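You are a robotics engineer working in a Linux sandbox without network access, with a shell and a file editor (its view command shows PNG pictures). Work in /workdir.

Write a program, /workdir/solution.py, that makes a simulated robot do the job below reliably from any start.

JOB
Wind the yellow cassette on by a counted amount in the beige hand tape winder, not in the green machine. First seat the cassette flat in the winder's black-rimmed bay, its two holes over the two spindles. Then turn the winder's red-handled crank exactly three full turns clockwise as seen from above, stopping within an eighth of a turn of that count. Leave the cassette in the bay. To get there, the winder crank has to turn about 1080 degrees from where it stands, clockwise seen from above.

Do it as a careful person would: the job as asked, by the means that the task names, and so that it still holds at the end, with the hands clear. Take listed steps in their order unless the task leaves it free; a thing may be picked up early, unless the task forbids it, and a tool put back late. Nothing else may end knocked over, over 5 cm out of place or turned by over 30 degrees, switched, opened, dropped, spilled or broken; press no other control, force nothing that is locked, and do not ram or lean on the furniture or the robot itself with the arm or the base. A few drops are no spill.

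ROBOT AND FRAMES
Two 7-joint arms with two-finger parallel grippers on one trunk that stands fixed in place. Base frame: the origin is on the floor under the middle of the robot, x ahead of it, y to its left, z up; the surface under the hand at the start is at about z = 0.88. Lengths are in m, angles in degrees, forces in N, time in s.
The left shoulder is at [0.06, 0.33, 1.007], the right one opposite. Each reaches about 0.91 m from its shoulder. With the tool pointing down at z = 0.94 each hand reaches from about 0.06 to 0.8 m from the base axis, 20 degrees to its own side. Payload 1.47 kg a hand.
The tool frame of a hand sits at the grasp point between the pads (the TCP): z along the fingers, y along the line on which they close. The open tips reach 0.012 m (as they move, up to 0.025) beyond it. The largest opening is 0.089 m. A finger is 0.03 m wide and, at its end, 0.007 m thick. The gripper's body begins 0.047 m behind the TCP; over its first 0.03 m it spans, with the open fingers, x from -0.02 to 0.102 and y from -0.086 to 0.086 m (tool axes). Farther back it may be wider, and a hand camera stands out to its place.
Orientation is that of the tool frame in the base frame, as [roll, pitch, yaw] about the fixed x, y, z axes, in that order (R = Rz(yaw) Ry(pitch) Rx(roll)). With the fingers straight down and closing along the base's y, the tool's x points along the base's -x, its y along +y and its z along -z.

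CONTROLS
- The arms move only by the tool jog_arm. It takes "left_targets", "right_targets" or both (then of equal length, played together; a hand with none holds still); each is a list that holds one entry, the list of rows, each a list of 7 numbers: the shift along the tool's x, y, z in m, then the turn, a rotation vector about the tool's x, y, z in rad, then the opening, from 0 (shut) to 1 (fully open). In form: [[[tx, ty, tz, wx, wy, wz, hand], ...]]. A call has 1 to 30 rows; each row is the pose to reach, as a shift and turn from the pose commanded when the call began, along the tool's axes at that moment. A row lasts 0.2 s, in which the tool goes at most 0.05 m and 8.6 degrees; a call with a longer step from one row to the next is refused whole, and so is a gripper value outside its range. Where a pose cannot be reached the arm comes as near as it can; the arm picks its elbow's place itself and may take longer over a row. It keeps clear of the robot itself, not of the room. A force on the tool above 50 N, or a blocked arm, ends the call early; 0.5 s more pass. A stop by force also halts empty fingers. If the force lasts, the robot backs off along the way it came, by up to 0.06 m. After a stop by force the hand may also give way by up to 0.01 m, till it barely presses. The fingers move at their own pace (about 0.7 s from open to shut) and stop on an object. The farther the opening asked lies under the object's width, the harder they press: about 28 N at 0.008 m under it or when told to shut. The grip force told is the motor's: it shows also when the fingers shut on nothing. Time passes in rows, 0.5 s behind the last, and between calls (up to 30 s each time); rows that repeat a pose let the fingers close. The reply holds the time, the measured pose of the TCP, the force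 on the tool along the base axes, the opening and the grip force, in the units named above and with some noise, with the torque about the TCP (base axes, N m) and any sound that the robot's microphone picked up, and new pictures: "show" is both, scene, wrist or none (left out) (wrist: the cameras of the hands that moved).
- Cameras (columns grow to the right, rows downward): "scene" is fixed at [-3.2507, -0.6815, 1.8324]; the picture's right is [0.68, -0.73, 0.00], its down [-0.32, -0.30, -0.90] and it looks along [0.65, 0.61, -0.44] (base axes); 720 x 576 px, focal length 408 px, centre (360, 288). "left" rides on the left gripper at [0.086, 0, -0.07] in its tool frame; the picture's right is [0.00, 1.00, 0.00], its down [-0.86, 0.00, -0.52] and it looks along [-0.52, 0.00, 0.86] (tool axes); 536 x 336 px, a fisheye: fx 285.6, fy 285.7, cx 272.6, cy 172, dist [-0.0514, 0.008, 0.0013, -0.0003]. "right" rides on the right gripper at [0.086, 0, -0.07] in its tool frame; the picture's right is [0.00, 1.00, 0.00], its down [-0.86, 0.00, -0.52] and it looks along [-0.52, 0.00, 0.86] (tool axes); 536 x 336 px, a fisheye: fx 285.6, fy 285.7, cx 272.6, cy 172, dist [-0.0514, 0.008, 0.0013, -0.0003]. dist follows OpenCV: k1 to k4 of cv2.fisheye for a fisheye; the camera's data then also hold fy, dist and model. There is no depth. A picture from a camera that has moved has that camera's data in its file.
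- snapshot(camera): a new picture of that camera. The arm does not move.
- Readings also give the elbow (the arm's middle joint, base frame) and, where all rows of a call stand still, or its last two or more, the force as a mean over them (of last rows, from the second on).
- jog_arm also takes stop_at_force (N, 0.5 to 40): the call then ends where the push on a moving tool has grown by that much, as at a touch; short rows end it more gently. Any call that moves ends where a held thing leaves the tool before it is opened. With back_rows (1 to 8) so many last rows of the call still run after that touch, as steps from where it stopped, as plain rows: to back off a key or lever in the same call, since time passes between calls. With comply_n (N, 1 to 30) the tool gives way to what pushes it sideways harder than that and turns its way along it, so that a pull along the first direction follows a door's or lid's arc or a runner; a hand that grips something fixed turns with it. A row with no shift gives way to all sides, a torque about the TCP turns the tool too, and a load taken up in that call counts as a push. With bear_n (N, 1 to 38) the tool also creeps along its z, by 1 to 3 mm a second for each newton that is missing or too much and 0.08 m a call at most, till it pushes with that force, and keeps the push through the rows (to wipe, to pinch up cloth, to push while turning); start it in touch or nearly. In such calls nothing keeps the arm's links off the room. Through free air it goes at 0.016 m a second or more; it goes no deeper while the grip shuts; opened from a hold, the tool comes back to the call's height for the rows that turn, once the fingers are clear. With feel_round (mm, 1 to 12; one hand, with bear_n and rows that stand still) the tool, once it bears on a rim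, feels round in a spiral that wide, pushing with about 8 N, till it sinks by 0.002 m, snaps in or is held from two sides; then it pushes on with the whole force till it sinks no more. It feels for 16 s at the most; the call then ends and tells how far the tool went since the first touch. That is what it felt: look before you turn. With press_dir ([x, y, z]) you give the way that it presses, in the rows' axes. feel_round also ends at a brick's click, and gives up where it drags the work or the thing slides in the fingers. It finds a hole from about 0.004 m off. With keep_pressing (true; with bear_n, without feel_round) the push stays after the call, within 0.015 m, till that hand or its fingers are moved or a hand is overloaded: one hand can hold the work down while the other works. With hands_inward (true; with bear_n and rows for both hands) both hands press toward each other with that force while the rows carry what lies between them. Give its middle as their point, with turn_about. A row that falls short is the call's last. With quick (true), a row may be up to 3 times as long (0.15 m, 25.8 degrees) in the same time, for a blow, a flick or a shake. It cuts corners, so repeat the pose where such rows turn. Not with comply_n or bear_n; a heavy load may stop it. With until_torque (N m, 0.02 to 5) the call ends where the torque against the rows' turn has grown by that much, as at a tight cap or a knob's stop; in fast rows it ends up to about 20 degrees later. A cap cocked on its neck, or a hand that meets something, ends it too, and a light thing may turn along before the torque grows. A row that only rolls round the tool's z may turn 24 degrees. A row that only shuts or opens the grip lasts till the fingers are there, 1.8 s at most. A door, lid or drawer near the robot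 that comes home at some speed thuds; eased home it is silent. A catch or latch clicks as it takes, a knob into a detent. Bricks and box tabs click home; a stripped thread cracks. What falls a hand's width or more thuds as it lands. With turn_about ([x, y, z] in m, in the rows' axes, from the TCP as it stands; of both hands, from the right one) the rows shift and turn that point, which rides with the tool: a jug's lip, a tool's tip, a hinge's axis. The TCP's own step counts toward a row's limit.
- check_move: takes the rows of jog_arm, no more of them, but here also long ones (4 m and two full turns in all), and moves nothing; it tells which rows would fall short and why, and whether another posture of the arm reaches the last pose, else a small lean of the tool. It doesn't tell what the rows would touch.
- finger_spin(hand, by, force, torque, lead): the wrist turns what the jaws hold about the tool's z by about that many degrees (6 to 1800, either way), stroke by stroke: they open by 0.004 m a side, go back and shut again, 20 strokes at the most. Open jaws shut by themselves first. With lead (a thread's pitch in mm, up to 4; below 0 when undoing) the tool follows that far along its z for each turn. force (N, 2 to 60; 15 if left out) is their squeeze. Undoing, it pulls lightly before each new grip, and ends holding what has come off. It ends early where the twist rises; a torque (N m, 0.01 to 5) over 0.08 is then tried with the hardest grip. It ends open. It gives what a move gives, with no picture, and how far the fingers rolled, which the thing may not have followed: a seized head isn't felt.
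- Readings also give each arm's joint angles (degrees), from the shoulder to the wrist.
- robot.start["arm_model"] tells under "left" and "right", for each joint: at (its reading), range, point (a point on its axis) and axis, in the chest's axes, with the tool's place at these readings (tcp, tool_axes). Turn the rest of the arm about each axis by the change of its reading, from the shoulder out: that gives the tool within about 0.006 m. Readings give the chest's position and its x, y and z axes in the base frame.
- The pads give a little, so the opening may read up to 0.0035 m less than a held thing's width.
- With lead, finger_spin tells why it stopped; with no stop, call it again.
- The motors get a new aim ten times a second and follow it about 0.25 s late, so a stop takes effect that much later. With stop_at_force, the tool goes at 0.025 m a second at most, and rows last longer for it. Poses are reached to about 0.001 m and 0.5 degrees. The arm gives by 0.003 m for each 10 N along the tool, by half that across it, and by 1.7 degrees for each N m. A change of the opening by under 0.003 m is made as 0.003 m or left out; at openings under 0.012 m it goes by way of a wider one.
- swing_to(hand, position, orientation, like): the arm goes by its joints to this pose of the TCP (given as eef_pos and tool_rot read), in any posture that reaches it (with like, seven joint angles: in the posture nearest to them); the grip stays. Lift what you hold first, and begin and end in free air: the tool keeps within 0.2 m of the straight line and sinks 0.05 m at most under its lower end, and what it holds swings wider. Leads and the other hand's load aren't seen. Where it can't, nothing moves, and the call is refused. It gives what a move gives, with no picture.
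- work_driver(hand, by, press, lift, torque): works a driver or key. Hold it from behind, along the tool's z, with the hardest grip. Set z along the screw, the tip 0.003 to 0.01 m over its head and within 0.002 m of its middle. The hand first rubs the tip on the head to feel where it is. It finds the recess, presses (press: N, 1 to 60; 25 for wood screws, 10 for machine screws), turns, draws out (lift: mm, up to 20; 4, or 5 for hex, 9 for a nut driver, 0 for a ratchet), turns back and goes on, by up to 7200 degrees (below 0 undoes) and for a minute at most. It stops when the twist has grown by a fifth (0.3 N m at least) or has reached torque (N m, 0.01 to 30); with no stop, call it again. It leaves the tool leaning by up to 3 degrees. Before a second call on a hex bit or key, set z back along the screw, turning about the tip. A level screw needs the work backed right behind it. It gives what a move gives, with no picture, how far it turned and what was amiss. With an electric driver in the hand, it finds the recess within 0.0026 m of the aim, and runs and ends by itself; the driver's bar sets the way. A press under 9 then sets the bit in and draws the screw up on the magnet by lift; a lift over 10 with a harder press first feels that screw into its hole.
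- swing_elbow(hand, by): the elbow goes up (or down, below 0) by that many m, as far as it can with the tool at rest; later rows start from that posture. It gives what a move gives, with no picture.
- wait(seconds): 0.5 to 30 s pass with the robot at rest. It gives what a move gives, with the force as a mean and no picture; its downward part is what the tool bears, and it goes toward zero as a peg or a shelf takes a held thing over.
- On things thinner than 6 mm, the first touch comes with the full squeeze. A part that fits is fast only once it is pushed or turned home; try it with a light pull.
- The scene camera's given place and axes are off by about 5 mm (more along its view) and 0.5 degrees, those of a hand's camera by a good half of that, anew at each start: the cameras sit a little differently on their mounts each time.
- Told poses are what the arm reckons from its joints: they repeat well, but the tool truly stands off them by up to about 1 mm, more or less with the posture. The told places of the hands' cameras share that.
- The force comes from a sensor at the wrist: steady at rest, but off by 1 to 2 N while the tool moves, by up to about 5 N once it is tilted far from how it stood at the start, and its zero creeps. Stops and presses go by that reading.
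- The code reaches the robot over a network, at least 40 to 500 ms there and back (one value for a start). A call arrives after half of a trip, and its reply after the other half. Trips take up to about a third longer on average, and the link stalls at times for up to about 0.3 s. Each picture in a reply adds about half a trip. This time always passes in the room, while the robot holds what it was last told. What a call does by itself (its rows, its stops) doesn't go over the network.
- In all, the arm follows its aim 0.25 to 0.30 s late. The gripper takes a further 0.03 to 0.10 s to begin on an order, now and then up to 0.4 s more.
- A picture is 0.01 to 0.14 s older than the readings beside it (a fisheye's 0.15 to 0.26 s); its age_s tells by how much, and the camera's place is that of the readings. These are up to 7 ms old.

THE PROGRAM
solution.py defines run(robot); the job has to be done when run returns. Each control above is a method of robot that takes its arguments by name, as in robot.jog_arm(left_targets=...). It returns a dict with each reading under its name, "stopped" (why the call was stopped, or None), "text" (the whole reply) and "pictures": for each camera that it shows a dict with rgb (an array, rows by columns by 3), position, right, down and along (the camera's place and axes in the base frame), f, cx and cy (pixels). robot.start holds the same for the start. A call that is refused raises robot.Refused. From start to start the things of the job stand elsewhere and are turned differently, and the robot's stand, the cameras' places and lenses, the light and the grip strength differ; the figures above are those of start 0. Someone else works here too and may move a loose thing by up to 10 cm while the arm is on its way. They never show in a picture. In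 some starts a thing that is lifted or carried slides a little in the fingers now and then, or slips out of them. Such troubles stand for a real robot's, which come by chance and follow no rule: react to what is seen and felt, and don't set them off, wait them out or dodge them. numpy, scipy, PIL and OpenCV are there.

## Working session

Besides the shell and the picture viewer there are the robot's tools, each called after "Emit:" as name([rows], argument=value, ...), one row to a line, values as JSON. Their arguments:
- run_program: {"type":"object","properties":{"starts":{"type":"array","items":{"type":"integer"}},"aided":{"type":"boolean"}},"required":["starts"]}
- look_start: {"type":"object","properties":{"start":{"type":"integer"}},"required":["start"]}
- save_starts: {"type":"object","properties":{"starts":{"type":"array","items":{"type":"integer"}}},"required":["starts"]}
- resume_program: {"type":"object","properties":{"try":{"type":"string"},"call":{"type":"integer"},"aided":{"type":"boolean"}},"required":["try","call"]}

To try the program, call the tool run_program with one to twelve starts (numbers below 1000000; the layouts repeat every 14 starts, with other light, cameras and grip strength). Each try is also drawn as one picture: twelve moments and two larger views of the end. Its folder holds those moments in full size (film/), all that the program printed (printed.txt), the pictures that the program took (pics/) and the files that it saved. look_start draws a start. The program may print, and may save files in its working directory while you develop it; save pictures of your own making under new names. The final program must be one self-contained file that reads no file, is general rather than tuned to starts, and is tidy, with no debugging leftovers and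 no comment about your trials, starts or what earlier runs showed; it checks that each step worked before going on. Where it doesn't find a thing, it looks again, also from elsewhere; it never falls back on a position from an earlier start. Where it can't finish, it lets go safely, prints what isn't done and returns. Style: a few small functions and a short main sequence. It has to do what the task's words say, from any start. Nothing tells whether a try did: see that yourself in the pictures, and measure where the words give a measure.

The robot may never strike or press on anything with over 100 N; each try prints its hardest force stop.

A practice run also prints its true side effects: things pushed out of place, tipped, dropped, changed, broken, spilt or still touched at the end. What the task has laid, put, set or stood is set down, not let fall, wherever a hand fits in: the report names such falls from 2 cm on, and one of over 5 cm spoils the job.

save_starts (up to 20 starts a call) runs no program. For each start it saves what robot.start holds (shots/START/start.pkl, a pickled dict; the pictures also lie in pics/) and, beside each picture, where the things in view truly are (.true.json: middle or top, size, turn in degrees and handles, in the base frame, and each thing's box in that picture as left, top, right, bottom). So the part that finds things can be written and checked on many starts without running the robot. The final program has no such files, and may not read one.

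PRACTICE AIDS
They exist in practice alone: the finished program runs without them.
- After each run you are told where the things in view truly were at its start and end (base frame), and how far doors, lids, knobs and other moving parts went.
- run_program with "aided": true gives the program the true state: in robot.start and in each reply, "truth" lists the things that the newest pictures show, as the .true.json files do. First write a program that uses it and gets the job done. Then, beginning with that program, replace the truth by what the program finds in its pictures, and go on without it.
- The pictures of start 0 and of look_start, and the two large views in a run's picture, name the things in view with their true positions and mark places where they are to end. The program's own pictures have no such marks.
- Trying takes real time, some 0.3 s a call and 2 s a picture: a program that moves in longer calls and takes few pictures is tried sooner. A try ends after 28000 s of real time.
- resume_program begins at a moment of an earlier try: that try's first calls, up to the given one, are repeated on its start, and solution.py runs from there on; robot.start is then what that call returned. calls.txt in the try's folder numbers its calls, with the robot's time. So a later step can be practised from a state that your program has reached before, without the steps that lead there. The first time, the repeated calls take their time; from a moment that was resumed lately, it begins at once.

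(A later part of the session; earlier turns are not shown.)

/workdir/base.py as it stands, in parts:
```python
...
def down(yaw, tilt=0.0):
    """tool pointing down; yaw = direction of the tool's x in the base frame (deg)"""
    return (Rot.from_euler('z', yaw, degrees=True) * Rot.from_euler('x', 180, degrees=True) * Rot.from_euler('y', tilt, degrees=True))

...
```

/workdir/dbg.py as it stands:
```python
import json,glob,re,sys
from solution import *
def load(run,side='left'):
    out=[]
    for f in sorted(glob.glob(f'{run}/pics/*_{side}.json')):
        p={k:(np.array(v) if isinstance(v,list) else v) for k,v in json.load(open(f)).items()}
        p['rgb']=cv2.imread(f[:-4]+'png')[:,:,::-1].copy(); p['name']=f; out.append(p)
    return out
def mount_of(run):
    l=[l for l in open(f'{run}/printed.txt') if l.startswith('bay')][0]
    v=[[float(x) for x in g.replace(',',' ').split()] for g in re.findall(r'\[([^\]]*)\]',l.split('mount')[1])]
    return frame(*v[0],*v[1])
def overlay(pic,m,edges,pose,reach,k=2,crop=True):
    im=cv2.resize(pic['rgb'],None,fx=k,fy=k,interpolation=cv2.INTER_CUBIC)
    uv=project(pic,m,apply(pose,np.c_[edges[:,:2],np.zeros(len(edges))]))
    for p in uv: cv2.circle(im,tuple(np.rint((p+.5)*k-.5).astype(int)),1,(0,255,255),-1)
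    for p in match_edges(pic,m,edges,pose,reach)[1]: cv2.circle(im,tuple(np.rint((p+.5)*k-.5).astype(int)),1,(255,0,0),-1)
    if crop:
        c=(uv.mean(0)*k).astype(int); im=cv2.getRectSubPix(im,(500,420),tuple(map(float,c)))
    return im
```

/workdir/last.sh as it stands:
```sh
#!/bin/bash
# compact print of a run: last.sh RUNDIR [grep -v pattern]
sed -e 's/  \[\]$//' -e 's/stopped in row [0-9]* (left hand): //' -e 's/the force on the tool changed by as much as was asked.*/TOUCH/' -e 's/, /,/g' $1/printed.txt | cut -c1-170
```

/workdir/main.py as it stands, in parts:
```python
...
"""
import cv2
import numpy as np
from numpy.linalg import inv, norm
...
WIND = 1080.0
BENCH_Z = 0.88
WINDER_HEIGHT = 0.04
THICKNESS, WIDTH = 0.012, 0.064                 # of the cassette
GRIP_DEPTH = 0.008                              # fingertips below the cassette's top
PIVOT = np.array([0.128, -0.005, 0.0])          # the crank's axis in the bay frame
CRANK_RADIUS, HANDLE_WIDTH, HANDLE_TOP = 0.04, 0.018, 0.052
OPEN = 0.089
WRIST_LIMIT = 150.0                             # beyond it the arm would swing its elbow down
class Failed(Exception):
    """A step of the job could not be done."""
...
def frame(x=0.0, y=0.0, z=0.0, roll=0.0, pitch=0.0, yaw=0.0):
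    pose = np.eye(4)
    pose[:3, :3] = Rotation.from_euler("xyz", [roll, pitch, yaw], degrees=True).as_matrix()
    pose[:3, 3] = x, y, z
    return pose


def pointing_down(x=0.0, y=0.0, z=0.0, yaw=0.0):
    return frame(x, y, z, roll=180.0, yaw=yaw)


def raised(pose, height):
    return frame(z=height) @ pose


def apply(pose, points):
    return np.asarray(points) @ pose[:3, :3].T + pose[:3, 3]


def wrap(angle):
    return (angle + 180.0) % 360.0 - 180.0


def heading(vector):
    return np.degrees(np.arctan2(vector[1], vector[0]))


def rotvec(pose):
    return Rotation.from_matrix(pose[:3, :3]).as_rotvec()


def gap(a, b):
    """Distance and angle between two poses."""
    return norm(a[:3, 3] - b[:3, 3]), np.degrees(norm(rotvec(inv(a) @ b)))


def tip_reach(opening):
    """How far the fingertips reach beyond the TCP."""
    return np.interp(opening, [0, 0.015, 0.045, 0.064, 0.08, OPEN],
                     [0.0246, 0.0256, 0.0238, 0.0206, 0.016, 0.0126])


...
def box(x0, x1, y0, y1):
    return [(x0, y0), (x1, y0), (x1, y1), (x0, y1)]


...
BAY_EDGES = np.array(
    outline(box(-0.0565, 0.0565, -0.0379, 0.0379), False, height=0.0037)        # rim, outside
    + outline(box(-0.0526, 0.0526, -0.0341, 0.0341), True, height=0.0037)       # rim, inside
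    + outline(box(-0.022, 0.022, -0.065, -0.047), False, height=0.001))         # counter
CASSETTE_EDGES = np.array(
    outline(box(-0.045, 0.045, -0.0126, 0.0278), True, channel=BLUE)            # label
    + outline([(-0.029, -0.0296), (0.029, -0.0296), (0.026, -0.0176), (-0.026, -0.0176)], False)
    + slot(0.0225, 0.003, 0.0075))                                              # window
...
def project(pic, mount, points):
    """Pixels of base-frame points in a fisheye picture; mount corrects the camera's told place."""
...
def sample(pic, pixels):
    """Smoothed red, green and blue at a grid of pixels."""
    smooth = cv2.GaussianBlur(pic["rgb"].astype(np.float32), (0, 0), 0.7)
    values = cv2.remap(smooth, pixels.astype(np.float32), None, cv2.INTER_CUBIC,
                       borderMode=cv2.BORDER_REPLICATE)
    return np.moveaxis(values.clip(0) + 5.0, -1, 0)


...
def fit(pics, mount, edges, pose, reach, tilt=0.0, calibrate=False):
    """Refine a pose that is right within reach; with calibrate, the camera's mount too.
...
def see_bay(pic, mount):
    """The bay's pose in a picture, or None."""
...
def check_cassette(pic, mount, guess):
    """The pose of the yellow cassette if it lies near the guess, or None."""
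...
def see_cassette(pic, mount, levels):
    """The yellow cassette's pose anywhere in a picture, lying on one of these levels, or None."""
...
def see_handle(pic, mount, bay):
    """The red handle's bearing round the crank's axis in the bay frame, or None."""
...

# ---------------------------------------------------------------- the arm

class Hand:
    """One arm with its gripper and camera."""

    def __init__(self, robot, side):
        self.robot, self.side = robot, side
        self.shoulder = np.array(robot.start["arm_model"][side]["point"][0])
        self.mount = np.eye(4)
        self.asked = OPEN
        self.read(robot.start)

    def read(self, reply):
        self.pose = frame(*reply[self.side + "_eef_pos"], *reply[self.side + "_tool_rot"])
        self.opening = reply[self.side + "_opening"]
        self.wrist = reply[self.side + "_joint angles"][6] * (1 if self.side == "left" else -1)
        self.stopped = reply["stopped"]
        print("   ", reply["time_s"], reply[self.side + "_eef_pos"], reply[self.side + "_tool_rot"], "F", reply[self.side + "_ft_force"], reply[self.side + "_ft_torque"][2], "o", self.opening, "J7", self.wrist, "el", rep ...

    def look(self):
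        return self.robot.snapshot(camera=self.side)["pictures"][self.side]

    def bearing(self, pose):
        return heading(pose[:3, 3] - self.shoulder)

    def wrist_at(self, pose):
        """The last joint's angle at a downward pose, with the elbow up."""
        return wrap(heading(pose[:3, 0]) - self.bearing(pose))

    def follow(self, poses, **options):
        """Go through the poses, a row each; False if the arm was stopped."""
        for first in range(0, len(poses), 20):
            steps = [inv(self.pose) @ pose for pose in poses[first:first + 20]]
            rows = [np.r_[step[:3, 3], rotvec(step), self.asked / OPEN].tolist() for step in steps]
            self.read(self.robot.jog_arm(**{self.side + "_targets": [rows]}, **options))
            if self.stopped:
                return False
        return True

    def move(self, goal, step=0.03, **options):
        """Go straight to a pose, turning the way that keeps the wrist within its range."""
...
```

```bash
cd /workdir; python3 - <<'EOF'
t=open('main.py').read()
a=t.index('# ---------------------------------------------------------------- the arm')
new='''# ---------------------------------------------------------------- the arm

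def log(*words):  # DEBUG
    print(*words, file=open("log.txt", "a"))  # DEBUG


def show(tag, pose):  # DEBUG
    log(tag, None if pose is None else ((pose[:3, 3] * 1e3).round(1).tolist(), Rotation.from_matrix(pose[:3, :3]).as_euler("xyz", degrees=True).round(1).tolist()))  # DEBUG


class Hand:
    """One arm with its gripper and camera."""

    def __init__(self, robot, side):
        self.robot, self.side = robot, side
        self.shoulder = np.array(robot.start["arm_model"][side]["point"][0])
        self.mount = np.eye(4)
        self.asked = OPEN
        self.read(robot.start)
        self.aim = self.pose

    def read(self, reply):
        self.pose = frame(*reply[self.side + "_eef_pos"], *reply[self.side + "_tool_rot"])
        self.opening = reply[self.side + "_opening"]
        self.wrist = reply[self.side + "_joint angles"][6] * (1 if self.side == "left" else -1)
        self.stopped = reply["stopped"]
        log("   ", reply["time_s"], reply[self.side + "_eef_pos"], reply[self.side + "_tool_rot"], "F", reply[self.side + "_ft_force"], reply[self.side + "_ft_torque"][2], "o", self.opening, "J7", self.wrist, "el", reply[self.side + "_elbow"][2], (self.stopped or "")[:90], [l for l in reply["text"].split("\\n") if "sound" in l or "lean" in l or "short" in l or "heard" in l])  # DEBUG

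    def look(self):
        return self.robot.snapshot(camera=self.side)["pictures"][self.side]

    def bearing(self, pose):
        return heading(pose[:3, 3] - self.shoulder)

    def wrist_at(self, pose):
        """The last joint's angle at a downward pose, with the elbow up."""
        return wrap(heading(pose[:3, 0]) - self.bearing(pose))

    def follow(self, poses, **options):
        """Go through the poses, a row each; False if the arm was stopped or fell short."""
        for chunk in np.array_split(poses, (len(poses) + 22) // 23):
            rows = [np.r_[step[:3, 3], rotvec(step), self.asked / OPEN].tolist()
                    for step in inv(self.aim) @ chunk]
            self.read(self.robot.jog_arm(**{self.side + "_targets": [rows]}, **options))
            if self.stopped or norm(self.pose[:3, 3] - chunk[-1][:3, 3]) > 0.01:
                self.aim = self.pose
                return False
            self.aim = between(chunk[-1], self.pose, 0.2)       # keeps the reckoned aim from drifting
        return True

    def move(self, goal, step=0.03, around=None, **options):
        """Go to a pose, straight or in an arc around a point, turning the way the wrist has room."""
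        start = self.aim
        expected = self.wrist_at(goal) - self.wrist + self.bearing(goal) - self.bearing(start)
        turn = expected + wrap(heading(goal[:3, 0]) - heading(start[:3, 0]) - expected)
        lean = gap(frame(yaw=turn) @ start, goal)[1]
        length = gap(start, goal)[0] * (1 if around is None else 2)
        count = int(max(length / step, (abs(turn) + lean) / 7.5)) + 1
        poses = []
        for part in np.arange(1, count + 1) / count:
            pose = between(frame(yaw=part * turn) @ start, frame(yaw=(part - 1) * turn) @ goal, part)
            pose[:3, 3] = start[:3, 3] + part * (goal - start)[:3, 3]
            if around is not None:
                a, b = (complex(*(end[:2, 3] - around[:2])) for end in (start, goal))
                spiral = a * (b / a) ** part
                pose[:2, 3] = around[:2] + [spiral.real, spiral.imag]
            poses.append(pose)
        return self.follow(poses + [goal], **options)

    def travel(self, goal, height, around=None):
        """Go to a pose, crossing over at no less than this TCP height."""
        up, over = (raised(pose, max(0.0, height - pose[2, 3])) for pose in (self.aim, goal))
        return ((up[2, 3] < self.aim[2, 3] + 0.005 or self.move(up)) and self.move(over, around=around)
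                and (over[2, 3] <= goal[2, 3] or self.move(goal)))

    def feel(self, goal, step=0.001):
        """Creep to a pose; True if the hand touched something before it got there."""
        return not self.move(goal, step=step, stop_at_force=3.0)

    def grip(self, opening):
        self.asked = opening
        self.follow([self.aim] * 2)

    def holds(self, width):
        return self.asked < width - 0.006 and -0.004 < self.opening - width < 0.003

    def let_go(self, opening, rise):
        self.grip(opening)
        self.move(raised(self.aim, rise))


# ---------------------------------------------------------------- the job

def require(condition, complaint):
    if not condition:
        raise Failed(complaint)


def park(hand):
    """Take the idle arm out to its own side."""
    goal = pointing_down(0.3, 1.4 * hand.shoulder[1], max(hand.pose[2, 3], BENCH_Z + 0.3))
    goal = goal @ frame(yaw=-(hand.bearing(goal) + 0.8 * hand.wrist))
    require(hand.move(goal), "the idle arm could not be taken out of the way")


def overviews(hand):
    """Pictures of the bench: from above the hand's place, then from several others."""
    places = [pointing_down(x, y, BENCH_Z + 0.3, yaw) for x, y, yaw in
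              ((0.35, 0.25, -90), (0.5, 0.15, 0), (0.35, 0.0, 90), (0.28, 0.05, -175), (0.35, -0.15, -90))]
    place = pointing_down(*hand.aim[:2, 3], BENCH_Z + 0.25, heading(hand.aim[:3, 0]))
    for place in [place] + sorted(places, key=lambda pose: abs(hand.wrist_at(pose) - hand.wrist)):
        if hand.travel(place, BENCH_Z + 0.16):
            yield hand.look()


def find_bay(hand, pictures):
    for pic in chain(pictures, overviews(hand)):
        bay = see_bay(pic, hand.mount)
        if bay is not None:
            return bay
    raise Failed("the winder's bay was not found")


def measure_bay(hand, bay):
    """Measure the bay and calibrate the camera: three views round it, then a touch on its floor."""
    views = [bay @ pointing_down(z=0.1, yaw=yaw) for yaw in (0, 90, 180, 270)]
    views.remove(max(views, key=lambda pose: abs(hand.wrist_at(pose)))) if False else None
    views = sorted(sorted(views, key=lambda pose: abs(hand.wrist_at(pose)))[:3], key=hand.wrist_at)
    pics = [hand.look() for view in views if hand.travel(view, view[2, 3])]
    require(len(pics) == 3, "the hand could not be brought over the bay")
    bay, mount, share = fit(pics, hand.mount, BAY_EDGES, bay, 0.012, calibrate=True)
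    require(share > 0.7, "the bay could not be measured")
    floor = min((bay @ pointing_down(0, -0.016, tip_reach(0), yaw) for yaw in (0, 180)),
                key=lambda pose: abs(hand.wrist_at(pose) - hand.wrist))
    hand.grip(0.0)
    require(hand.move(raised(floor, 0.02)) and hand.feel(raised(floor, -0.02)), "the bay's floor was not felt")
    error = hand.pose[2, 3] - floor[2, 3]
    hand.mount = frame(*(error * pics[0][axis][2] for axis in ("right", "down", "along"))) @ mount
    hand.move(raised(floor, 0.05))
    hand.grip(OPEN)
    log("bay", raised(bay, error)[:3, 3].round(4), heading(bay[:3, 0]).round(2), "share", round(share, 2), "err", round(error, 4), "mount", hand.mount[:3, 3].round(4), np.degrees(rotvec(hand.mount)).round(2))  # DEBUG
    return raised(bay, error)


def find_cassette(hand, bay):
    for pic in overviews(hand):
        cassette = see_cassette(pic, hand.mount, (bay[2, 3] - WINDER_HEIGHT, bay[2, 3]))
        show("found", cassette)  # DEBUG
        if cassette is not None:
            return cassette
    raise Failed("the yellow cassette was not found")


def choose_grasp(hand, cassette, bay):
    """The way round to grip that suits the wrist at both ends and keeps the camera off the crank."""
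    def cost(grasp):
        pick_wrist, bay_wrist = hand.wrist_at(cassette @ grasp), hand.wrist_at(bay @ grasp)
        camera = apply(inv(bay) @ cassette @ grasp, [0.07, 0, 0])
        return (abs(pick_wrist - bay_wrist) + 100 * max(0, abs(pick_wrist) - WRIST_LIMIT, abs(bay_wrist) - WRIST_LIMIT)
                + 1e4 * max(0, 0.12 - norm((camera - PIVOT)[:2])))

    return min((pointing_down(z=tip_reach(WIDTH) - GRIP_DEPTH, yaw=yaw) for yaw in (0, 180)), key=cost)


def pick(hand, cassette, bay):
    """Grip the cassette across its width; gives its pose in the tool's frame, or None."""
    grasp = choose_grasp(hand, cassette, bay)
    hand.grip(WIDTH + 0.012)
    for height, crossing in ((0.09, bay[2, 3] + 0.09), (0.018, 0.0)):
        if not hand.travel(cassette @ raised(grasp, height), crossing):
            return None
        cassette = check_cassette(hand.look(), hand.mount, cassette)
        show("close", cassette)  # DEBUG
        if cassette is None:
            return None
    if hand.feel(cassette @ grasp):
        return None
    hand.grip(WIDTH - 0.009)
    return inv(grasp) if hand.holds(WIDTH) else None


def in_hand(hand, held):
    """The held cassette's pose in the tool's frame, as the camera now shows it."""
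    cassette = check_cassette(hand.look(), hand.mount, hand.pose @ held)
    show("held", None if cassette is None else inv(hand.pose) @ cassette)  # DEBUG
    return held if cassette is None else inv(hand.pose) @ cassette


def put_in(hand, held, bay):
    """Carry the held cassette round the crank and lower it into the bay till it bears."""
    seat = raised(bay, THICKNESS)
    above = raised(seat @ inv(held), 0.025)
    if not hand.travel(above, above[2, 3], around=apply(bay, PIVOT)):
        return
    for dx, dy in 0.0012 * np.array([(0, 0), (0, 1), (0, -1), (1, 0), (-1, 0)]):
        if not hand.holds(WIDTH):
            return
        held = in_hand(hand, held)
        goal = seat @ frame(dx, dy) @ inv(held)
        hand.move(raised(goal, 0.015))
        hand.feel(raised(goal, -0.003))
        show("down", inv(seat) @ hand.pose @ held)  # DEBUG
        if (hand.pose @ held)[2, 3] < seat[2, 3] + 0.004:
            return
        hand.move(raised(goal, 0.02))


def set_down(hand):
    """Open the hand and draw back; a cassette that is still held is first lowered till it bears."""
    if hand.holds(WIDTH):
        hand.feel(raised(hand.aim, -0.12))
    hand.let_go(WIDTH + 0.012, 0.07)


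def is_seated(hand, bay):
    """Whether the camera shows the cassette inside the rim, with all its corners down."""
    seat = raised(bay, THICKNESS)
    cassette = check_cassette(hand.look(), hand.mount, seat)
    show("seated?", None if cassette is None else inv(seat) @ cassette)  # DEBUG
    if cassette is None:
        return False
    corners = np.c_[box(-0.05, 0.05, -WIDTH / 2, WIDTH / 2), np.zeros(4)]
    return bool(np.all(np.abs(apply(inv(seat) @ cassette, corners) - corners) < [0.004, 0.004, 0.003]))


def seat_cassette(hand, bay):
    for _ in range(8):
        held = pick(hand, find_cassette(hand, bay), bay)
        if held is not None:
            put_in(hand, held, bay)
        hand.let_go(WIDTH + 0.012, 0.07)
        if is_seated(hand, bay):
            return
    raise Failed("the cassette is not seated in the bay")


def handle_angle(hand, bay):
    for pic in chain([hand.look()], overviews(hand)):
        angle = see_handle(pic, hand.mount, bay)
        if angle is not None:
            return angle
    raise Failed("the crank's red handle was not found")


def wind(hand, bay):
    """Turn the crank in strokes: the wrist turns with the handle, and goes back open."""
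    def on_handle(angle, flip):
        return bay @ frame(*PIVOT, yaw=angle) @ pointing_down(CRANK_RADIUS, 0, HANDLE_TOP + 0.004, flip)

    clear = bay[2, 3] + HANDLE_TOP + 0.04
    view = min((bay @ pointing_down(*PIVOT[:2], 0.13, yaw) for yaw in (0, 180)),
               key=lambda pose: abs(hand.wrist_at(pose) - hand.wrist))
    require(hand.travel(view, clear), "the hand could not be brought over the crank")
    angle = handle_angle(hand, bay)
    end = angle - WIND
    hand.grip(0.04)
    for _ in range(12):
        log("crank", angle, end)  # DEBUG
        if angle - end < 5:
            return
        flip = max((0, 180), key=lambda yaw: wrap(hand.wrist_at(on_handle(angle, yaw)) + 180 - WRIST_LIMIT))
        stroke = min(angle - end, 185, hand.wrist_at(on_handle(angle, flip)) + WRIST_LIMIT - 15)
        require(hand.travel(on_handle(angle, flip), clear), "the hand could not be brought to the crank's handle")
        hand.grip(HANDLE_WIDTH - 0.008)
        if hand.holds(HANDLE_WIDTH):
            for target in np.array_split(np.linspace(angle, angle - stroke, int(stroke / 7.5) + 2)[1:], 2):
                hand.follow([on_handle(a, flip) for a in target], stop_at_force=40.0)
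        hand.let_go(0.04, 0.036)
        angle += wrap(handle_angle(hand, bay) - angle + stroke / 2) - stroke / 2
    raise Failed(f"the crank is {angle - end:.0f} degrees short of its count")


def run(robot):
    hand = Hand(robot, "left")
    try:
        park(Hand(robot, "right"))
        bay = measure_bay(hand, find_bay(hand, [robot.start["pictures"][side] for side in ("left", "right")]))
        seat_cassette(hand, bay)
        wind(hand, bay)
        print("Done")
    except Failed as error:
        print("Not done:", error)
    set_down(hand)
'''
t=t[:a]+new
t=t.replace("    views.remove(max(views, key=lambda pose: abs(hand.wrist_at(pose)))) if False else None\n","")
t=t.replace('import cv2\n','from itertools import chain\n\nimport cv2\n')
t=t.replace('''def tip_reach(''','''def between(a, b, part):
    """The pose that lies this part of the way from a to b."""
    pose = a + part * (b - a)
    pose[:3, :3] = a[:3, :3] @ Rotation.from_rotvec(part * rotvec(inv(a) @ b)).as_matrix()
    return pose


def tip_reach(''')
open('solution.py','w').write(t)
EOF
rm main.py; sed -i 's#$1/printed.txt#$1/log.txt#' last.sh; sed -i 's#printed.txt#log.txt#' dbg.py; python3 -c "import solution"
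```

```text
(no output)
```

Emit:
run_program(starts=[0])

```text
start 0: the program ran to its end; ended at 235 s after 113 calls; force stops 0; side effects: none; picture: runs/009_start0/film.png
truly, at the start (base frame, m): cassette middle [0.228, 0.071, 0.886], turned -58.0 degrees; winder bay top [0.48, 0.16, 0.92], turned -90.0 degrees; drive duplicator middle [-2.909, 0.585, 0.891], turned -144.0 degrees; winder crank middle [0.475, 0.005, 0.945], turned to 0.0 degrees (shut 0.0, open 360.0); polisher lid middle [0.457, -0.29, 0.94], turned to -0.0 degrees (shut 0.0, open 100.0); polisher drive hub middle [0.47, -0.29, 0.927], turned to 0.0 degrees (shut 0.0, open 360.0); cassette middle [0.3, -0.199, 0.886], turned 90.0 degrees; polisher crank middle [0.47, -0.464, 0.95], turned to 0.0 degrees (shut 0.0, open 360.0)
truly, at the end (base frame, m): cassette middle [0.48, 0.161, 0.926], turned -90.0 degrees; winder bay top [0.48, 0.16, 0.92], turned -90.0 degrees; drive duplicator middle [-2.909, 0.585, 0.891], turned -144.0 degrees; winder crank middle [0.475, 0.005, 0.945], turned to 1079.6 degrees (shut 0.0, open 360.0); polisher crank middle [0.47, -0.464, 0.95], turned to 0.0 degrees (shut 0.0, open 360.0); polisher lid middle [0.457, -0.29, 0.94], turned to -0.0 degrees (shut 0.0, open 100.0); polisher drive hub middle [0.47, -0.29, 0.927], turned to 0.0 degrees (shut 0.0, open 360.0); cassette middle [0.3, -0.199, 0.886], turned 90.0 degrees
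truly, parts that move: winder crank turns from 0 (shut) to 360 (open) degrees: 0 at the start, -0.7 to 1079.6 on the way, 1079.6 at the end; polisher lid turns from 0 (shut) to 100 (open) degrees: -0 at the start, -0 to -0 on the way, -0 at the end; polisher drive hub turns from 0 (shut) to 360 (open) degrees: 0 at the start, 0 to 0 on the way, 0 at the end; polisher crank turns from 0 (shut) to 360 (open) degrees: 0 at the start, 0 to 0 on the way, 0 at the end; winder spindle turns from 0 (shut) to 360 (open) degrees: 0 at the start, 0 to 0 on the way, 0 at the end
Done
```

```bash
cd /workdir; d=$(ls -d runs/* | tail -1); echo $d; ./last.sh $d | sed -n '24,80p'; ./last.sh $d | grep crank
```

```text
runs/009_start0
seated? None
    51.4 [0.2285,0.071,1.0402] [179.9,-0.4,-58.2] F [0.0,0.3,0.0] 0.0 o 0.0759 J7 -2.6 el 1.279
    53.0 [0.2281,0.0709,1.13] [179.8,-0.2,-58.2] F [-0.1,0.2,0.1] 0.0 o 0.0759 J7 -2.3 el 1.285
found ([279.6,29.2,892.4],[0.6,0.5,-59.5])
    56.6 [0.2282,0.0708,1.1297] [179.8,-0.1,-58.2] F [-0.2,0.2,0.1] 0.0 o 0.0759 J7 -2.3 el 1.285
    58.7 [0.279,0.0281,1.0099] [-179.4,0.7,-59.4] F [-0.1,0.2,0.3] 0.0 o 0.0759 J7 -5.1 el 1.3012
    60.0 [0.2792,0.0276,0.9959] [-179.3,0.7,-59.4] F [0.0,0.3,0.1] 0.0 o 0.0759 J7 -5.1 el 1.3011
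close ([280.0,28.9,892.8],[0.5,-0.5,-59.6])
    62.3 [0.2798,0.0292,0.9232] [-179.6,-0.3,-59.4] F [0.0,0.2,0.3] 0.0 o 0.0759 J7 -5.6 el 1.3029
close ([279.9,29.3,892.4],[-0.2,-0.1,-59.4])
    67.8 [0.2798,0.0289,0.9047] [179.9,-0.4,-59.4] F [-0.1,0.1,0.5] 0.0 o 0.0759 J7 -6.2 el 1.3041
    69.8 [0.2798,0.0288,0.905] [179.8,-0.5,-59.4] F [-0.1,0.1,0.4] 0.0 o 0.0637 J7 -6.2 el 1.3041
    71.8 [0.2797,0.0291,0.9701] [179.8,-0.3,-59.4] F [-0.4,-0.2,0.4] -0.01 o 0.0528 J7 -5.5 el 1.3008 the held thing left the tool; the commanded pose is now the
    73.3 [0.2797,0.0292,0.97] [179.8,-0.3,-59.4] F [-0.5,-0.2,0.4] -0.01 o 0.0759 J7 -5.5 el 1.3008
    75.0 [0.2794,0.0296,1.0406] [179.8,-0.3,-59.4] F [-0.1,-0.3,0.4] -0.01 o 0.0759 J7 -5.7 el 1.299
seated? None
    77.4 [0.2801,0.0295,1.1299] [-179.8,0.0,-59.4] F [-0.1,0.0,0.3] 0.0 o 0.0759 J7 -5.6 el 1.301
found ([279.2,31.2,892.8],[-0.1,0.0,-59.1])
    81.0 [0.2801,0.0294,1.1297] [-179.8,0.0,-59.4] F [-0.1,0.0,0.2] 0.0 o 0.0759 J7 -5.6 el 1.301
    82.8 [0.279,0.0319,1.01] [179.7,0.2,-58.9] F [0.0,-0.1,0.2] 0.0 o 0.0759 J7 -5.9 el 1.3
    84.1 [0.2794,0.0314,0.9956] [179.8,-0.1,-59.0] F [-0.1,0.0,0.1] 0.01 o 0.0759 J7 -5.1 el 1.3001
close ([279.4,31.4,893.0],[-0.0,-0.5,-59.2])
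    86.5 [0.2793,0.0312,0.9235] [179.9,-0.3,-59.5] F [-0.2,-0.2,0.1] 0.0 o 0.0759 J7 -5.8 el 1.3032
close ([279.1,31.6,892.4],[-0.3,-0.2,-59.2])
    92.0 [0.2792,0.0314,0.9049] [179.9,-0.4,-59.5] F [0.1,0.2,0.0] 0.0 o 0.0759 J7 -5.8 el 1.304
    94.0 [0.2794,0.0313,0.9053] [179.9,-0.4,-59.0] F [0.0,0.4,0.7] 0.0 o 0.0637 J7 -5.4 el 1.304
    95.7 [0.2794,0.0314,0.9699] [179.9,-0.4,-59.0] F [-0.1,0.1,-0.3] 0.0 o 0.0637 J7 -5.5 el 1.301
    99.9 [0.4805,0.1607,0.9689] [180.0,0.2,-90.3] F [-0.2,0.1,0.5] 0.0 o 0.0528 J7 -66.9 el 1.3019 the held thing left the tool; the commanded pose is now the []
    101.4 [0.4804,0.1607,0.9689] [180.0,0.2,-90.4] F [-0.1,0.1,0.5] 0.0 o 0.0759 J7 -66.9 el 1.3019
    103.1 [0.4806,0.1607,1.0396] [-179.9,0.2,-90.3] F [-0.1,0.3,0.1] 0.0 o 0.0759 J7 -66.3 el 1.3032
seated? ([-0.4,-0.1,1.0],[0.3,-0.3,-0.3])
    105.8 [0.4756,0.0325,1.0502] [180.0,0.2,-90.4] F [0.3,0.4,0.2] 0.0 o 0.0759 J7 -56.2 el 1.2919
    107.8 [0.4756,0.0328,1.0504] [-180.0,0.2,-89.9] F [0.1,0.5,0.3] 0.0 o 0.0399 J7 -55.7 el 1.2919
crank -3.9913272367286e-15 -1080.0
    111.3 [0.4753,0.0116,1.0304] [179.8,0.0,3.7] F [-0.1,0.3,0.2] 0.01 o 0.0399 J7 38.8 el 1.2879
    114.8 [0.4755,-0.0072,1.0124] [179.9,0.1,90.1] F [-0.1,0.5,0.0] 0.01 o 0.0399 J7 124.7 el 1.283
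    116.3 [0.4758,-0.0079,0.9761] [179.9,0.1,90.0] F [0.1,0.2,0.1] 0.0 o 0.0399 J7 124.2 el 1.2811
    118.0 [0.4758,-0.0078,0.976] [179.9,0.1,90.0] F [0.3,0.0,0.5] 0.01 o 0.0178 J7 124.2 el 1.2811
    121.8 [0.4356,0.0365,0.9759] [179.8,-0.2,-6.8] F [2.5,-3.6,0.0] -0.1 o 0.0178 J7 30.9 el 1.2991
    125.2 [0.4784,0.0716,0.9761] [179.8,-0.2,-95.4] F [-0.4,-2.6,0.7] 0.0 o 0.0178 J7 -65.2 el 1.2957
    126.6 [0.4791,0.0726,0.9758] [179.9,-0.2,-95.0] F [-0.4,0.4,0.1] 0.0 o 0.0403 J7 -64.9 el 1.2957
    128.2 [0.4787,0.0726,1.012] [179.9,-0.3,-95.0] F [-0.1,0.5,0.0] 0.0 o 0.0403 J7 -64.4 el 1.2971
crank -184.5 -1080.0
    132.2 [0.4787,0.0724,1.0117] [180.0,0.1,-1.2] F [-0.4,0.3,0.0] 0.0 o 0.0403 J7 29.5 el 1.2971
    135.7 [0.4789,0.0728,1.0118] [-180.0,-0.3,85.4] F [0.2,0.4,0.1] 0.0 o 0.0403 J7 116.3 el 1.2971
    137.1 [0.479,0.0727,0.9763] [180.0,-0.3,85.3] F [0.1,0.4,0.1] 0.01 o 0.0403 J7 115.9 el 1.2962
    138.6 [0.479,0.0728,0.9765] [180.0,-0.3,85.3] F [-0.4,0.9,0.9] -0.02 o 0.0178 J7 115.9 el 1.2962
    142.2 [0.5156,0.0251,0.9767] [-179.9,-0.4,-10.6] F [3.3,-0.6,0.0] 0.05 o 0.0178 J7 20.5 el 1.277
    145.6 [0.4688,-0.0091,0.9766] [-179.9,0.0,-99.8] F [1.2,-2.7,-0.1] -0.04 o 0.0178 J7 -60.5 el 1.2841
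    147.1 [0.4689,-0.0068,0.9761] [-179.9,0.0,-99.3] F [-0.1,0.5,-0.1] 0.01 o 0.0392 J7 -60.2 el 1.2841
    148.6 [0.4687,-0.0064,1.0123] [-179.9,0.0,-99.3] F [-0.3,0.2,0.1] 0.0 o 0.0392 J7 -60.1 el 1.286
crank -368.5 -1080.0
    152.6 [0.4692,-0.0066,1.012] [179.9,0.0,-5.5] F [0.0,0.6,0.0] 0.01 o 0.0395 J7 32.2 el 1.2861
    156.0 [0.4694,-0.0067,1.0116] [-179.7,0.1,81.6] F [-0.2,0.2,0.4] 0.0 o 0.0392 J7 118.5 el 1.2851
    157.5 [0.4697,-0.007,0.9764] [-179.7,0.1,81.5] F [-0.1,0.3,0.3] 0.0 o 0.0392 J7 118.2 el 1.2841
    159.2 [0.4697,-0.0069,0.9765] [-179.8,0.1,81.5] F [-0.1,0.3,0.1] -0.01 o 0.0178 J7 118.2 el 1.2841
    162.8 [0.437,0.0423,0.9765] [179.7,-0.2,-15.3] F [2.2,-3.2,1.1] -0.08 o 0.0178 J7 21.8 el 1.3
crank -3.9913272367286e-15 -1080.0
crank -184.5 -1080.0
crank -368.5 -1080.0
crank -552.0 -1080.0
crank -736.5 -1080.0
crank -920.0 -1080.0
crank -1079.5 -1080.0
```

```bash
cd /workdir; cat > summ.sh <<'EOF'
#!/bin/bash
# one-screen summary of the last N runs
for d in $(ls -d runs/* | tail -${1:-1}); do echo "== $d $(tail -1 $d/printed.txt)"; ./last.sh $d | grep -v -e '^crank' | awk '/^    /{ if ($0 ~ /left the tool/) print "LOST", $1,$2,$3; else if ($0 ~ /TOUCH/) print "touch",$1,$2; else if ($0 ~ /stopped|blocked|force|\[.[a-z]/) print; next} {print}' | sed -e 's/ mount.*//' | tr '\n' ';' | sed -e 's/(\[/[/g' -e 's/\])/]/g'; echo; done
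EOF
chmod +x summ.sh
```

```text
(no output)
```

Emit:
run_program(starts=[1,2,7,8,12])

```text
start 1: the program ran to its end; ended at 188 s after 93 calls; force stops 0; side effects: none; picture: runs/010_start1/film.png
truly, at the start (base frame, m): cassette middle [0.225, -0.074, 0.886], turned -177.0 degrees; winder bay top [0.48, 0.16, 0.92], turned -90.0 degrees; drive duplicator middle [-2.801, 0.553, 0.891], turned -106.0 degrees; winder crank middle [0.475, 0.005, 0.945], turned to 0.0 degrees (shut 0.0, open 360.0); polisher lid middle [0.457, -0.29, 0.94], turned to -0.0 degrees (shut 0.0, open 100.0); cassette middle [0.3, -0.219, 0.886], turned 90.0 degrees; polisher drive hub middle [0.47, -0.29, 0.927], turned to 0.0 degrees (shut 0.0, open 360.0); polisher crank middle [0.47, -0.464, 0.95], turned to 0.0 degrees (shut 0.0, open 360.0); badge blank middle [0.39, 0.47, 0.882], turned -90.0 degrees
truly, at the end (base frame, m): cassette middle [0.481, 0.16, 0.926], turned -90.0 degrees; winder bay top [0.48, 0.16, 0.92], turned -90.0 degrees; drive duplicator middle [-2.801, 0.553, 0.891], turned -106.0 degrees; winder crank middle [0.475, 0.005, 0.945], turned to 1079.0 degrees (shut 0.0, open 360.0); polisher crank middle [0.47, -0.464, 0.95], turned to 0.0 degrees (shut 0.0, open 360.0); polisher lid middle [0.457, -0.29, 0.94], turned to -0.0 degrees (shut 0.0, open 100.0); polisher drive hub middle [0.47, -0.29, 0.927], turned to 0.0 degrees (shut 0.0, open 360.0); cassette middle [0.3, -0.219, 0.886], turned 90.0 degrees
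truly, parts that move: winder crank turns from 0 (shut) to 360 (open) degrees: 0 at the start, 0 to 1079 on the way, 1079 at the end; polisher lid turns from 0 (shut) to 100 (open) degrees: -0 at the start, -0 to -0 on the way, -0 at the end; polisher drive hub turns from 0 (shut) to 360 (open) degrees: 0 at the start, 0 to 0 on the way, 0 at the end; polisher crank turns from 0 (shut) to 360 (open) degrees: 0 at the start, 0 to 0 on the way, 0 at the end; winder spindle turns from 0 (shut) to 360 (open) degrees: 0 at the start, 0 to 183 on the way, 183 at the end
Done

start 2: the program ran to its end; ended at 201 s after 105 calls; force stops 0; side effects: none; picture: runs/010_start2/film.png
truly, at the start (base frame, m): cassette middle [0.468, 0.312, 0.886], turned 158.0 degrees; winder bay top [0.53, 0.16, 0.92], turned -90.0 degrees; winder crank middle [0.525, 0.005, 0.945], turned to 0.0 degrees (shut 0.0, open 360.0); cassette middle [0.35, 0.097, 0.886], turned 90.0 degrees; polisher lid middle [0.507, -0.29, 0.94], turned to -0.0 degrees (shut 0.0, open 100.0); polisher drive hub middle [0.52, -0.29, 0.927], turned to 0.0 degrees (shut 0.0, open 360.0); badge blank middle [0.44, 0.47, 0.882], turned -90.0 degrees; badge blank middle [0.35, 0.47, 0.882], turned -90.0 degrees; badge blank middle [0.53, 0.47, 0.882], turned -90.0 degrees
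truly, at the end (base frame, m): cassette middle [0.531, 0.16, 0.926], turned -90.0 degrees; winder bay top [0.53, 0.16, 0.92], turned -90.0 degrees; winder crank middle [0.526, 0.005, 0.945], turned to 1078.6 degrees (shut 0.0, open 360.0); cassette middle [0.35, 0.097, 0.886], turned 90.0 degrees; polisher lid middle [0.507, -0.29, 0.94], turned to -0.0 degrees (shut 0.0, open 100.0); polisher drive hub middle [0.52, -0.29, 0.927], turned to 0.0 degrees (shut 0.0, open 360.0); polisher crank middle [0.52, -0.464, 0.95], turned to 0.0 degrees (shut 0.0, open 360.0)
truly, parts that move: winder crank turns from 0 (shut) to 360 (open) degrees: 0 at the start, 0 to 1078.6 on the way, 1078.6 at the end; polisher lid turns from 0 (shut) to 100 (open) degrees: -0 at the start, -0 to -0 on the way, -0 at the end; polisher drive hub turns from 0 (shut) to 360 (open) degrees: 0 at the start, 0 to 0 on the way, 0 at the end; polisher crank turns from 0 (shut) to 360 (open) degrees: 0 at the start, 0 to 0 on the way, 0 at the end; winder spindle turns from 0 (shut) to 360 (open) degrees: 0 at the start, 0 to 183.7 on the way, 183.7 at the end; badge press ram slides from 0 (shut) to 78 (open) mm: -0 at the start, -0 to -0 on the way, -0 at the end; badge press lever turns from 0 (shut) to 60 (open) degrees: -0 at the start, -0 to -0 on the way, -0 at the end
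Done

start 7: the program ran to its end; ended at 207 s after 125 calls; force stops 0; side effects: none; picture: runs/010_start7/film.png
truly, at the start (base frame, m): cassette middle [0.393, 0.121, 0.886], turned -113.0 degrees; winder bay top [0.53, 0.16, 0.92], turned -90.0 degrees; winder crank middle [0.525, 0.005, 0.945], turned to 0.0 degrees (shut 0.0, open 360.0); cassette middle [0.35, -0.115, 0.886], turned 90.0 degrees; polisher lid middle [0.507, -0.29, 0.94], turned to -0.0 degrees (shut 0.0, open 100.0); polisher drive hub middle [0.52, -0.29, 0.927], turned to 0.0 degrees (shut 0.0, open 360.0); polisher crank middle [0.52, -0.464, 0.95], turned to 0.0 degrees (shut 0.0, open 360.0); badge blank middle [0.35, 0.47, 0.882], turned -90.0 degrees; badge blank middle [0.44, 0.47, 0.882], turned -90.0 degrees
truly, at the end (base frame, m): cassette middle [0.531, 0.16, 0.926], turned -90.0 degrees; winder bay top [0.53, 0.16, 0.92], turned -90.0 degrees; winder crank middle [0.525, 0.005, 0.945], turned to 1079.8 degrees (shut 0.0, open 360.0); cassette middle [0.35, -0.115, 0.886], turned 90.0 degrees; polisher lid middle [0.507, -0.29, 0.94], turned to -0.0 degrees (shut 0.0, open 100.0); polisher drive hub middle [0.52, -0.29, 0.927], turned to 0.0 degrees (shut 0.0, open 360.0); polisher crank middle [0.52, -0.464, 0.95], turned to 0.0 degrees (shut 0.0, open 360.0)
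truly, parts that move: winder crank turns from 0 (shut) to 360 (open) degrees: 0 at the start, 0 to 1079.8 on the way, 1079.8 at the end; polisher lid turns from 0 (shut) to 100 (open) degrees: -0 at the start, -0 to -0 on the way, -0 at the end; polisher drive hub turns from 0 (shut) to 360 (open) degrees: 0 at the start, 0 to 0 on the way, 0 at the end; polisher crank turns from 0 (shut) to 360 (open) degrees: 0 at the start, 0 to 0 on the way, 0 at the end; winder spindle turns from 0 (shut) to 360 (open) degrees: 0 at the start, 0 to 182.6 on the way, 182.6 at the end
Done

start 8: the program ran to its end; ended at 222 s after 118 calls; force stops 0; side effects: none; picture: runs/010_start8/film.png
truly, at the start (base frame, m): cassette middle [0.402, -0.086, 0.886], turned -82.0 degrees; winder bay top [0.48, 0.16, 0.92], turned -90.0 degrees; drive duplicator middle [-2.837, 0.589, 0.891], turned -51.0 degrees; winder crank middle [0.475, 0.005, 0.945], turned to 0.0 degrees (shut 0.0, open 360.0); polisher lid middle [0.457, -0.29, 0.94], turned to -0.0 degrees (shut 0.0, open 100.0); cassette middle [0.3, -0.21, 0.886], turned 90.0 degrees; polisher drive hub middle [0.47, -0.29, 0.927], turned to 0.0 degrees (shut 0.0, open 360.0); polisher crank middle [0.47, -0.464, 0.95], turned to 0.0 degrees (shut 0.0, open 360.0)
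truly, at the end (base frame, m): cassette middle [0.481, 0.161, 0.926], turned -90.0 degrees; winder bay top [0.48, 0.16, 0.92], turned -90.0 degrees; drive duplicator middle [-2.837, 0.589, 0.891], turned -51.0 degrees; winder crank middle [0.475, 0.005, 0.945], turned to 1079.2 degrees (shut 0.0, open 360.0); polisher crank middle [0.47, -0.464, 0.95], turned to 0.0 degrees (shut 0.0, open 360.0); polisher lid middle [0.457, -0.29, 0.94], turned to -0.0 degrees (shut 0.0, open 100.0); polisher drive hub middle [0.47, -0.29, 0.927], turned to 0.0 degrees (shut 0.0, open 360.0); cassette middle [0.3, -0.21, 0.886], turned 90.0 degrees
truly, parts that move: winder crank turns from 0 (shut) to 360 (open) degrees: 0 at the start, 0 to 1079.2 on the way, 1079.2 at the end; polisher lid turns from 0 (shut) to 100 (open) degrees: -0 at the start, -0 to -0 on the way, -0 at the end; polisher drive hub turns from 0 (shut) to 360 (open) degrees: 0 at the start, 0 to 0 on the way, 0 at the end; polisher crank turns from 0 (shut) to 360 (open) degrees: 0 at the start, 0 to 0 on the way, 0 at the end; winder spindle turns from 0 (shut) to 360 (open) degrees: 0 at the start, 0 to 0 on the way, 0 at the end
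Done

start 12: the program ran to its end; ended at 243 s after 118 calls; force stops 0; side effects: none; picture: runs/010_start12/film.png
truly, at the start (base frame, m): cassette middle [0.329, 0.367, 0.886], turned -15.0 degrees; winder bay top [0.48, 0.16, 0.92], turned -90.0 degrees; winder crank middle [0.475, 0.005, 0.945], turned to 0.0 degrees (shut 0.0, open 360.0); cassette middle [0.3, 0.093, 0.886], turned 90.0 degrees; badge blank middle [0.3, 0.47, 0.882], turned -90.0 degrees; badge blank middle [0.39, 0.47, 0.882], turned -90.0 degrees; polisher lid middle [0.457, -0.29, 0.94], turned to -0.0 degrees (shut 0.0, open 100.0); polisher drive hub middle [0.47, -0.29, 0.927], turned to 0.0 degrees (shut 0.0, open 360.0); badge blank middle [0.48, 0.47, 0.882], turned -90.0 degrees
truly, at the end (base frame, m): cassette middle [0.481, 0.161, 0.926], turned -90.0 degrees; winder bay top [0.48, 0.16, 0.92], turned -90.0 degrees; winder crank middle [0.475, 0.005, 0.945], turned to 1079.2 degrees (shut 0.0, open 360.0); cassette middle [0.3, 0.093, 0.886], turned 90.0 degrees; polisher crank middle [0.47, -0.464, 0.95], turned to 0.0 degrees (shut 0.0, open 360.0); polisher lid middle [0.457, -0.29, 0.94], turned to -0.0 degrees (shut 0.0, open 100.0); polisher drive hub middle [0.47, -0.29, 0.927], turned to 0.0 degrees (shut 0.0, open 360.0)
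truly, parts that move: winder crank turns from 0 (shut) to 360 (open) degrees: 0 at the start, -0.9 to 1079.2 on the way, 1079.2 at the end; polisher lid turns from 0 (shut) to 100 (open) degrees: -0 at the start, -0 to -0 on the way, -0 at the end; polisher drive hub turns from 0 (shut) to 360 (open) degrees: 0 at the start, 0 to 0 on the way, 0 at the end; polisher crank turns from 0 (shut) to 360 (open) degrees: 0 at the start, 0 to 0 on the way, 0 at the end; winder spindle turns from 0 (shut) to 360 (open) degrees: 0 at the start, 0 to 0 on the way, 0 at the end; badge press ram slides from 0 (shut) to 78 (open) mm: -0 at the start, -0 to -0 on the way, -0 at the end; badge press lever turns from 0 (shut) to 60 (open) degrees: -0 at the start, -0 to -0 on the way, -0 at the end
Done
```

```bash
cd /workdir; ./summ.sh 5
```

```text
== runs/010_start1 Done
touch 24.9 [0.4641,0.1603,0.944];bay [0.4799 0.1607 0.9194] -90.4 share 0.96 err -0.0023;found None;found [225.5,-71.3,891.4],[1.2,-1.0,-177.7];close [225.8,-72.6,892.1],[1.0,0.0,-177.5];close [226.0,-72.5,892.1],[0.4,0.2,-177.6];held [0.1,-0.5,13.7],[179.6,-0.2,-179.5];touch 68.0 [0.4805,0.161,0.9457];down [-0.3,0.2,0.6],[0.2,-0.0,0.1];seated? [-0.2,0.3,0.5],[0.9,0.3,0.2];
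== runs/010_start12 Done
touch 26.7 [0.4639,0.1603,0.9454];bay [0.4801 0.1603 0.9208] -89.77 share 1.0 err -0.0036;found None;found None;found None;found [326.5,354.6,898.8],[1.2,-0.9,-16.0];close None;seated? None;found [329.5,367.6,892.2],[-0.3,0.4,-14.9];close [329.9,367.5,893.2],[-0.4,-0.3,-14.9];close None;seated? None;found [258.0,354.2,891.6],[0.3,0.2,-15.8];close [258.0,354.2,893.1],[-0.3,-0.3,-15.7];close [258.0,354.1,892.8],[-0.3,-0.2,-15.7];held [-0.8,0.6,12.9],[-179.6,-0.1,0.3];touch 113.7 [0.4809,0.1593,0.9466];down [0.2,0.1,0.9],[0.1,0.1,0.2];seated? [0.5,0.4,0.7],[-0.1,-0.1,0.6];
== runs/010_start2 Done
touch 21.9 [0.5138,0.16,0.9443];bay [0.5298 0.1598 0.9197] -90.17 share 1.0 err 0.0073;found None;found None;found [469.2,309.6,898.5],[4.1,-2.2,158.8];close [468.4,312.4,892.4],[-0.4,0.0,158.1];close None;seated? None;found [498.1,365.6,891.8],[0.6,0.2,160.0];close [498.4,365.8,892.3],[-0.2,-0.2,160.0];close [498.5,365.7,891.5],[0.2,-0.1,159.9];held [-0.6,-1.1,16.1],[179.7,0.0,-179.7];touch 82.5 [0.5315,0.1599,0.9486];down [0.4,0.7,0.8],[0.0,0.2,-0.1];seated? [-0.2,0.7,0.4],[-0.6,0.2,0.1];
== runs/010_start7 Done
touch 22.0 [0.5136,0.1604,0.9448];bay [0.5293 0.16   0.9202] -90.33 share 1.0 err 0.0057;found [391.5,121.9,890.7],[0.0,-0.4,-113.5];close [391.8,121.6,892.9],[-0.4,0.5,-113.6];close None;seated? None;found [362.5,71.1,892.1],[-0.6,0.0,-113.7];close [362.4,71.0,892.9],[-0.7,0.3,-113.7];close None;seated? None;found [362.5,71.1,892.0],[0.1,0.2,-113.6];close [362.7,71.1,892.8],[-0.2,0.3,-113.7];close None;seated? None;found [363.0,70.9,892.5],[-1.0,0.3,-113.7];close [362.7,71.1,892.8],[-0.8,0.4,-113.7];close [362.4,70.9,892.0],[-0.2,0.0,-113.7];held [1.3,-1.6,13.4],[-179.7,0.2,-179.6];touch 92.9 [0.5312,0.1589,0.9462];down [-0.2,0.2,0.6],[0.1,0.1,0.0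];seated? [-0.1,0.5,0.5],[-0.3,0.1,0.2];
== runs/010_start8 Done
touch 23.7 [0.4637,0.1601,0.9443];bay [0.4797 0.1596 0.9197] -90.15 share 0.92 err 0.0015;found [401.5,-80.3,896.7],[1.4,-0.2,-81.6];close [401.0,-87.7,892.7],[0.8,-0.2,-82.3];close None;seated? None;found [377.2,-127.8,892.7],[2.2,-0.5,-80.9];close [377.2,-128.7,892.7],[0.6,0.1,-81.0];close [377.2,-128.5,892.1],[0.1,-0.2,-80.9];LOST 66.5 [0.3131,-0.0122,0.9686] [-179.7,-0.6,-83.3];seated? None;found [318.4,-54.7,892.8],[3.2,-0.5,-84.5];close [318.5,-55.2,892.2],[0.5,0.0,-84.4];close [318.2,-55.6,892.2],[0.2,-0.1,-84.5];held [0.3,1.0,12.5],[-179.9,0.1,0.0];touch 97.1 [0.4803,0.1599,0.9454];down [0.0,-0.4,1.2],[0.1,-0.2,0.1];seated? [-0.3,-0.0,0.3],[0.6,-0.1,0.0];
```

```bash
cd /workdir; python3 - <<'EOF'
from dbg import *
run='runs/010_start7'; P=load(run); m=mount_of(run)
true=frame(0.3626,0.0711,0.8925,yaw=-113.7)
ims=[]
for i,p in enumerate(P):
    if p['position'][2]<1.0 and abs(p['position'][0]-0.4)<0.05 and i<22:
        r=fit([p],m,CASSETTE_EDGES,true,0.004,1.0); r2=fit([p],m,CASSETTE_EDGES,r[0],0.002,3.0)
        spots = [[(x, y, 0) for x in (-0.042, -0.035, 0.035, 0.042)] for y in (-0.022, -0.005)]
        red,green,blue=sample(p,project(p,m,apply(r2[0],spots)))
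        print(i,p['name'][-14:],p['position'],round(r[2],2),round(r2[2],2),[round(float(np.min(c[0] / green[0]) / np.median(c[1] / green[1])),2) for c in (blue,red)])
        ims.append(overlay(p,m,CASSETTE_EDGES,r2[0],2,2,False)[:500,200:880])
cv2.imwrite('tmp/a.png',np.hstack(ims[1:3])[:,:,::-1])
EOF
```

```text
6 /026_left.json [0.4256 0.1994 0.9927] 0.96 0.96 [0.63, 1.03]
10 /040_left.json [0.398  0.1489 0.9929] 0.79 0.79 [0.2, 1.05]
14 /054_left.json [0.3961 0.1497 0.9926] 0.78 0.78 [0.22, 1.05]
18 /068_left.json [0.3975 0.149  0.9927] 0.84 0.84 [0.22, 1.05]
```

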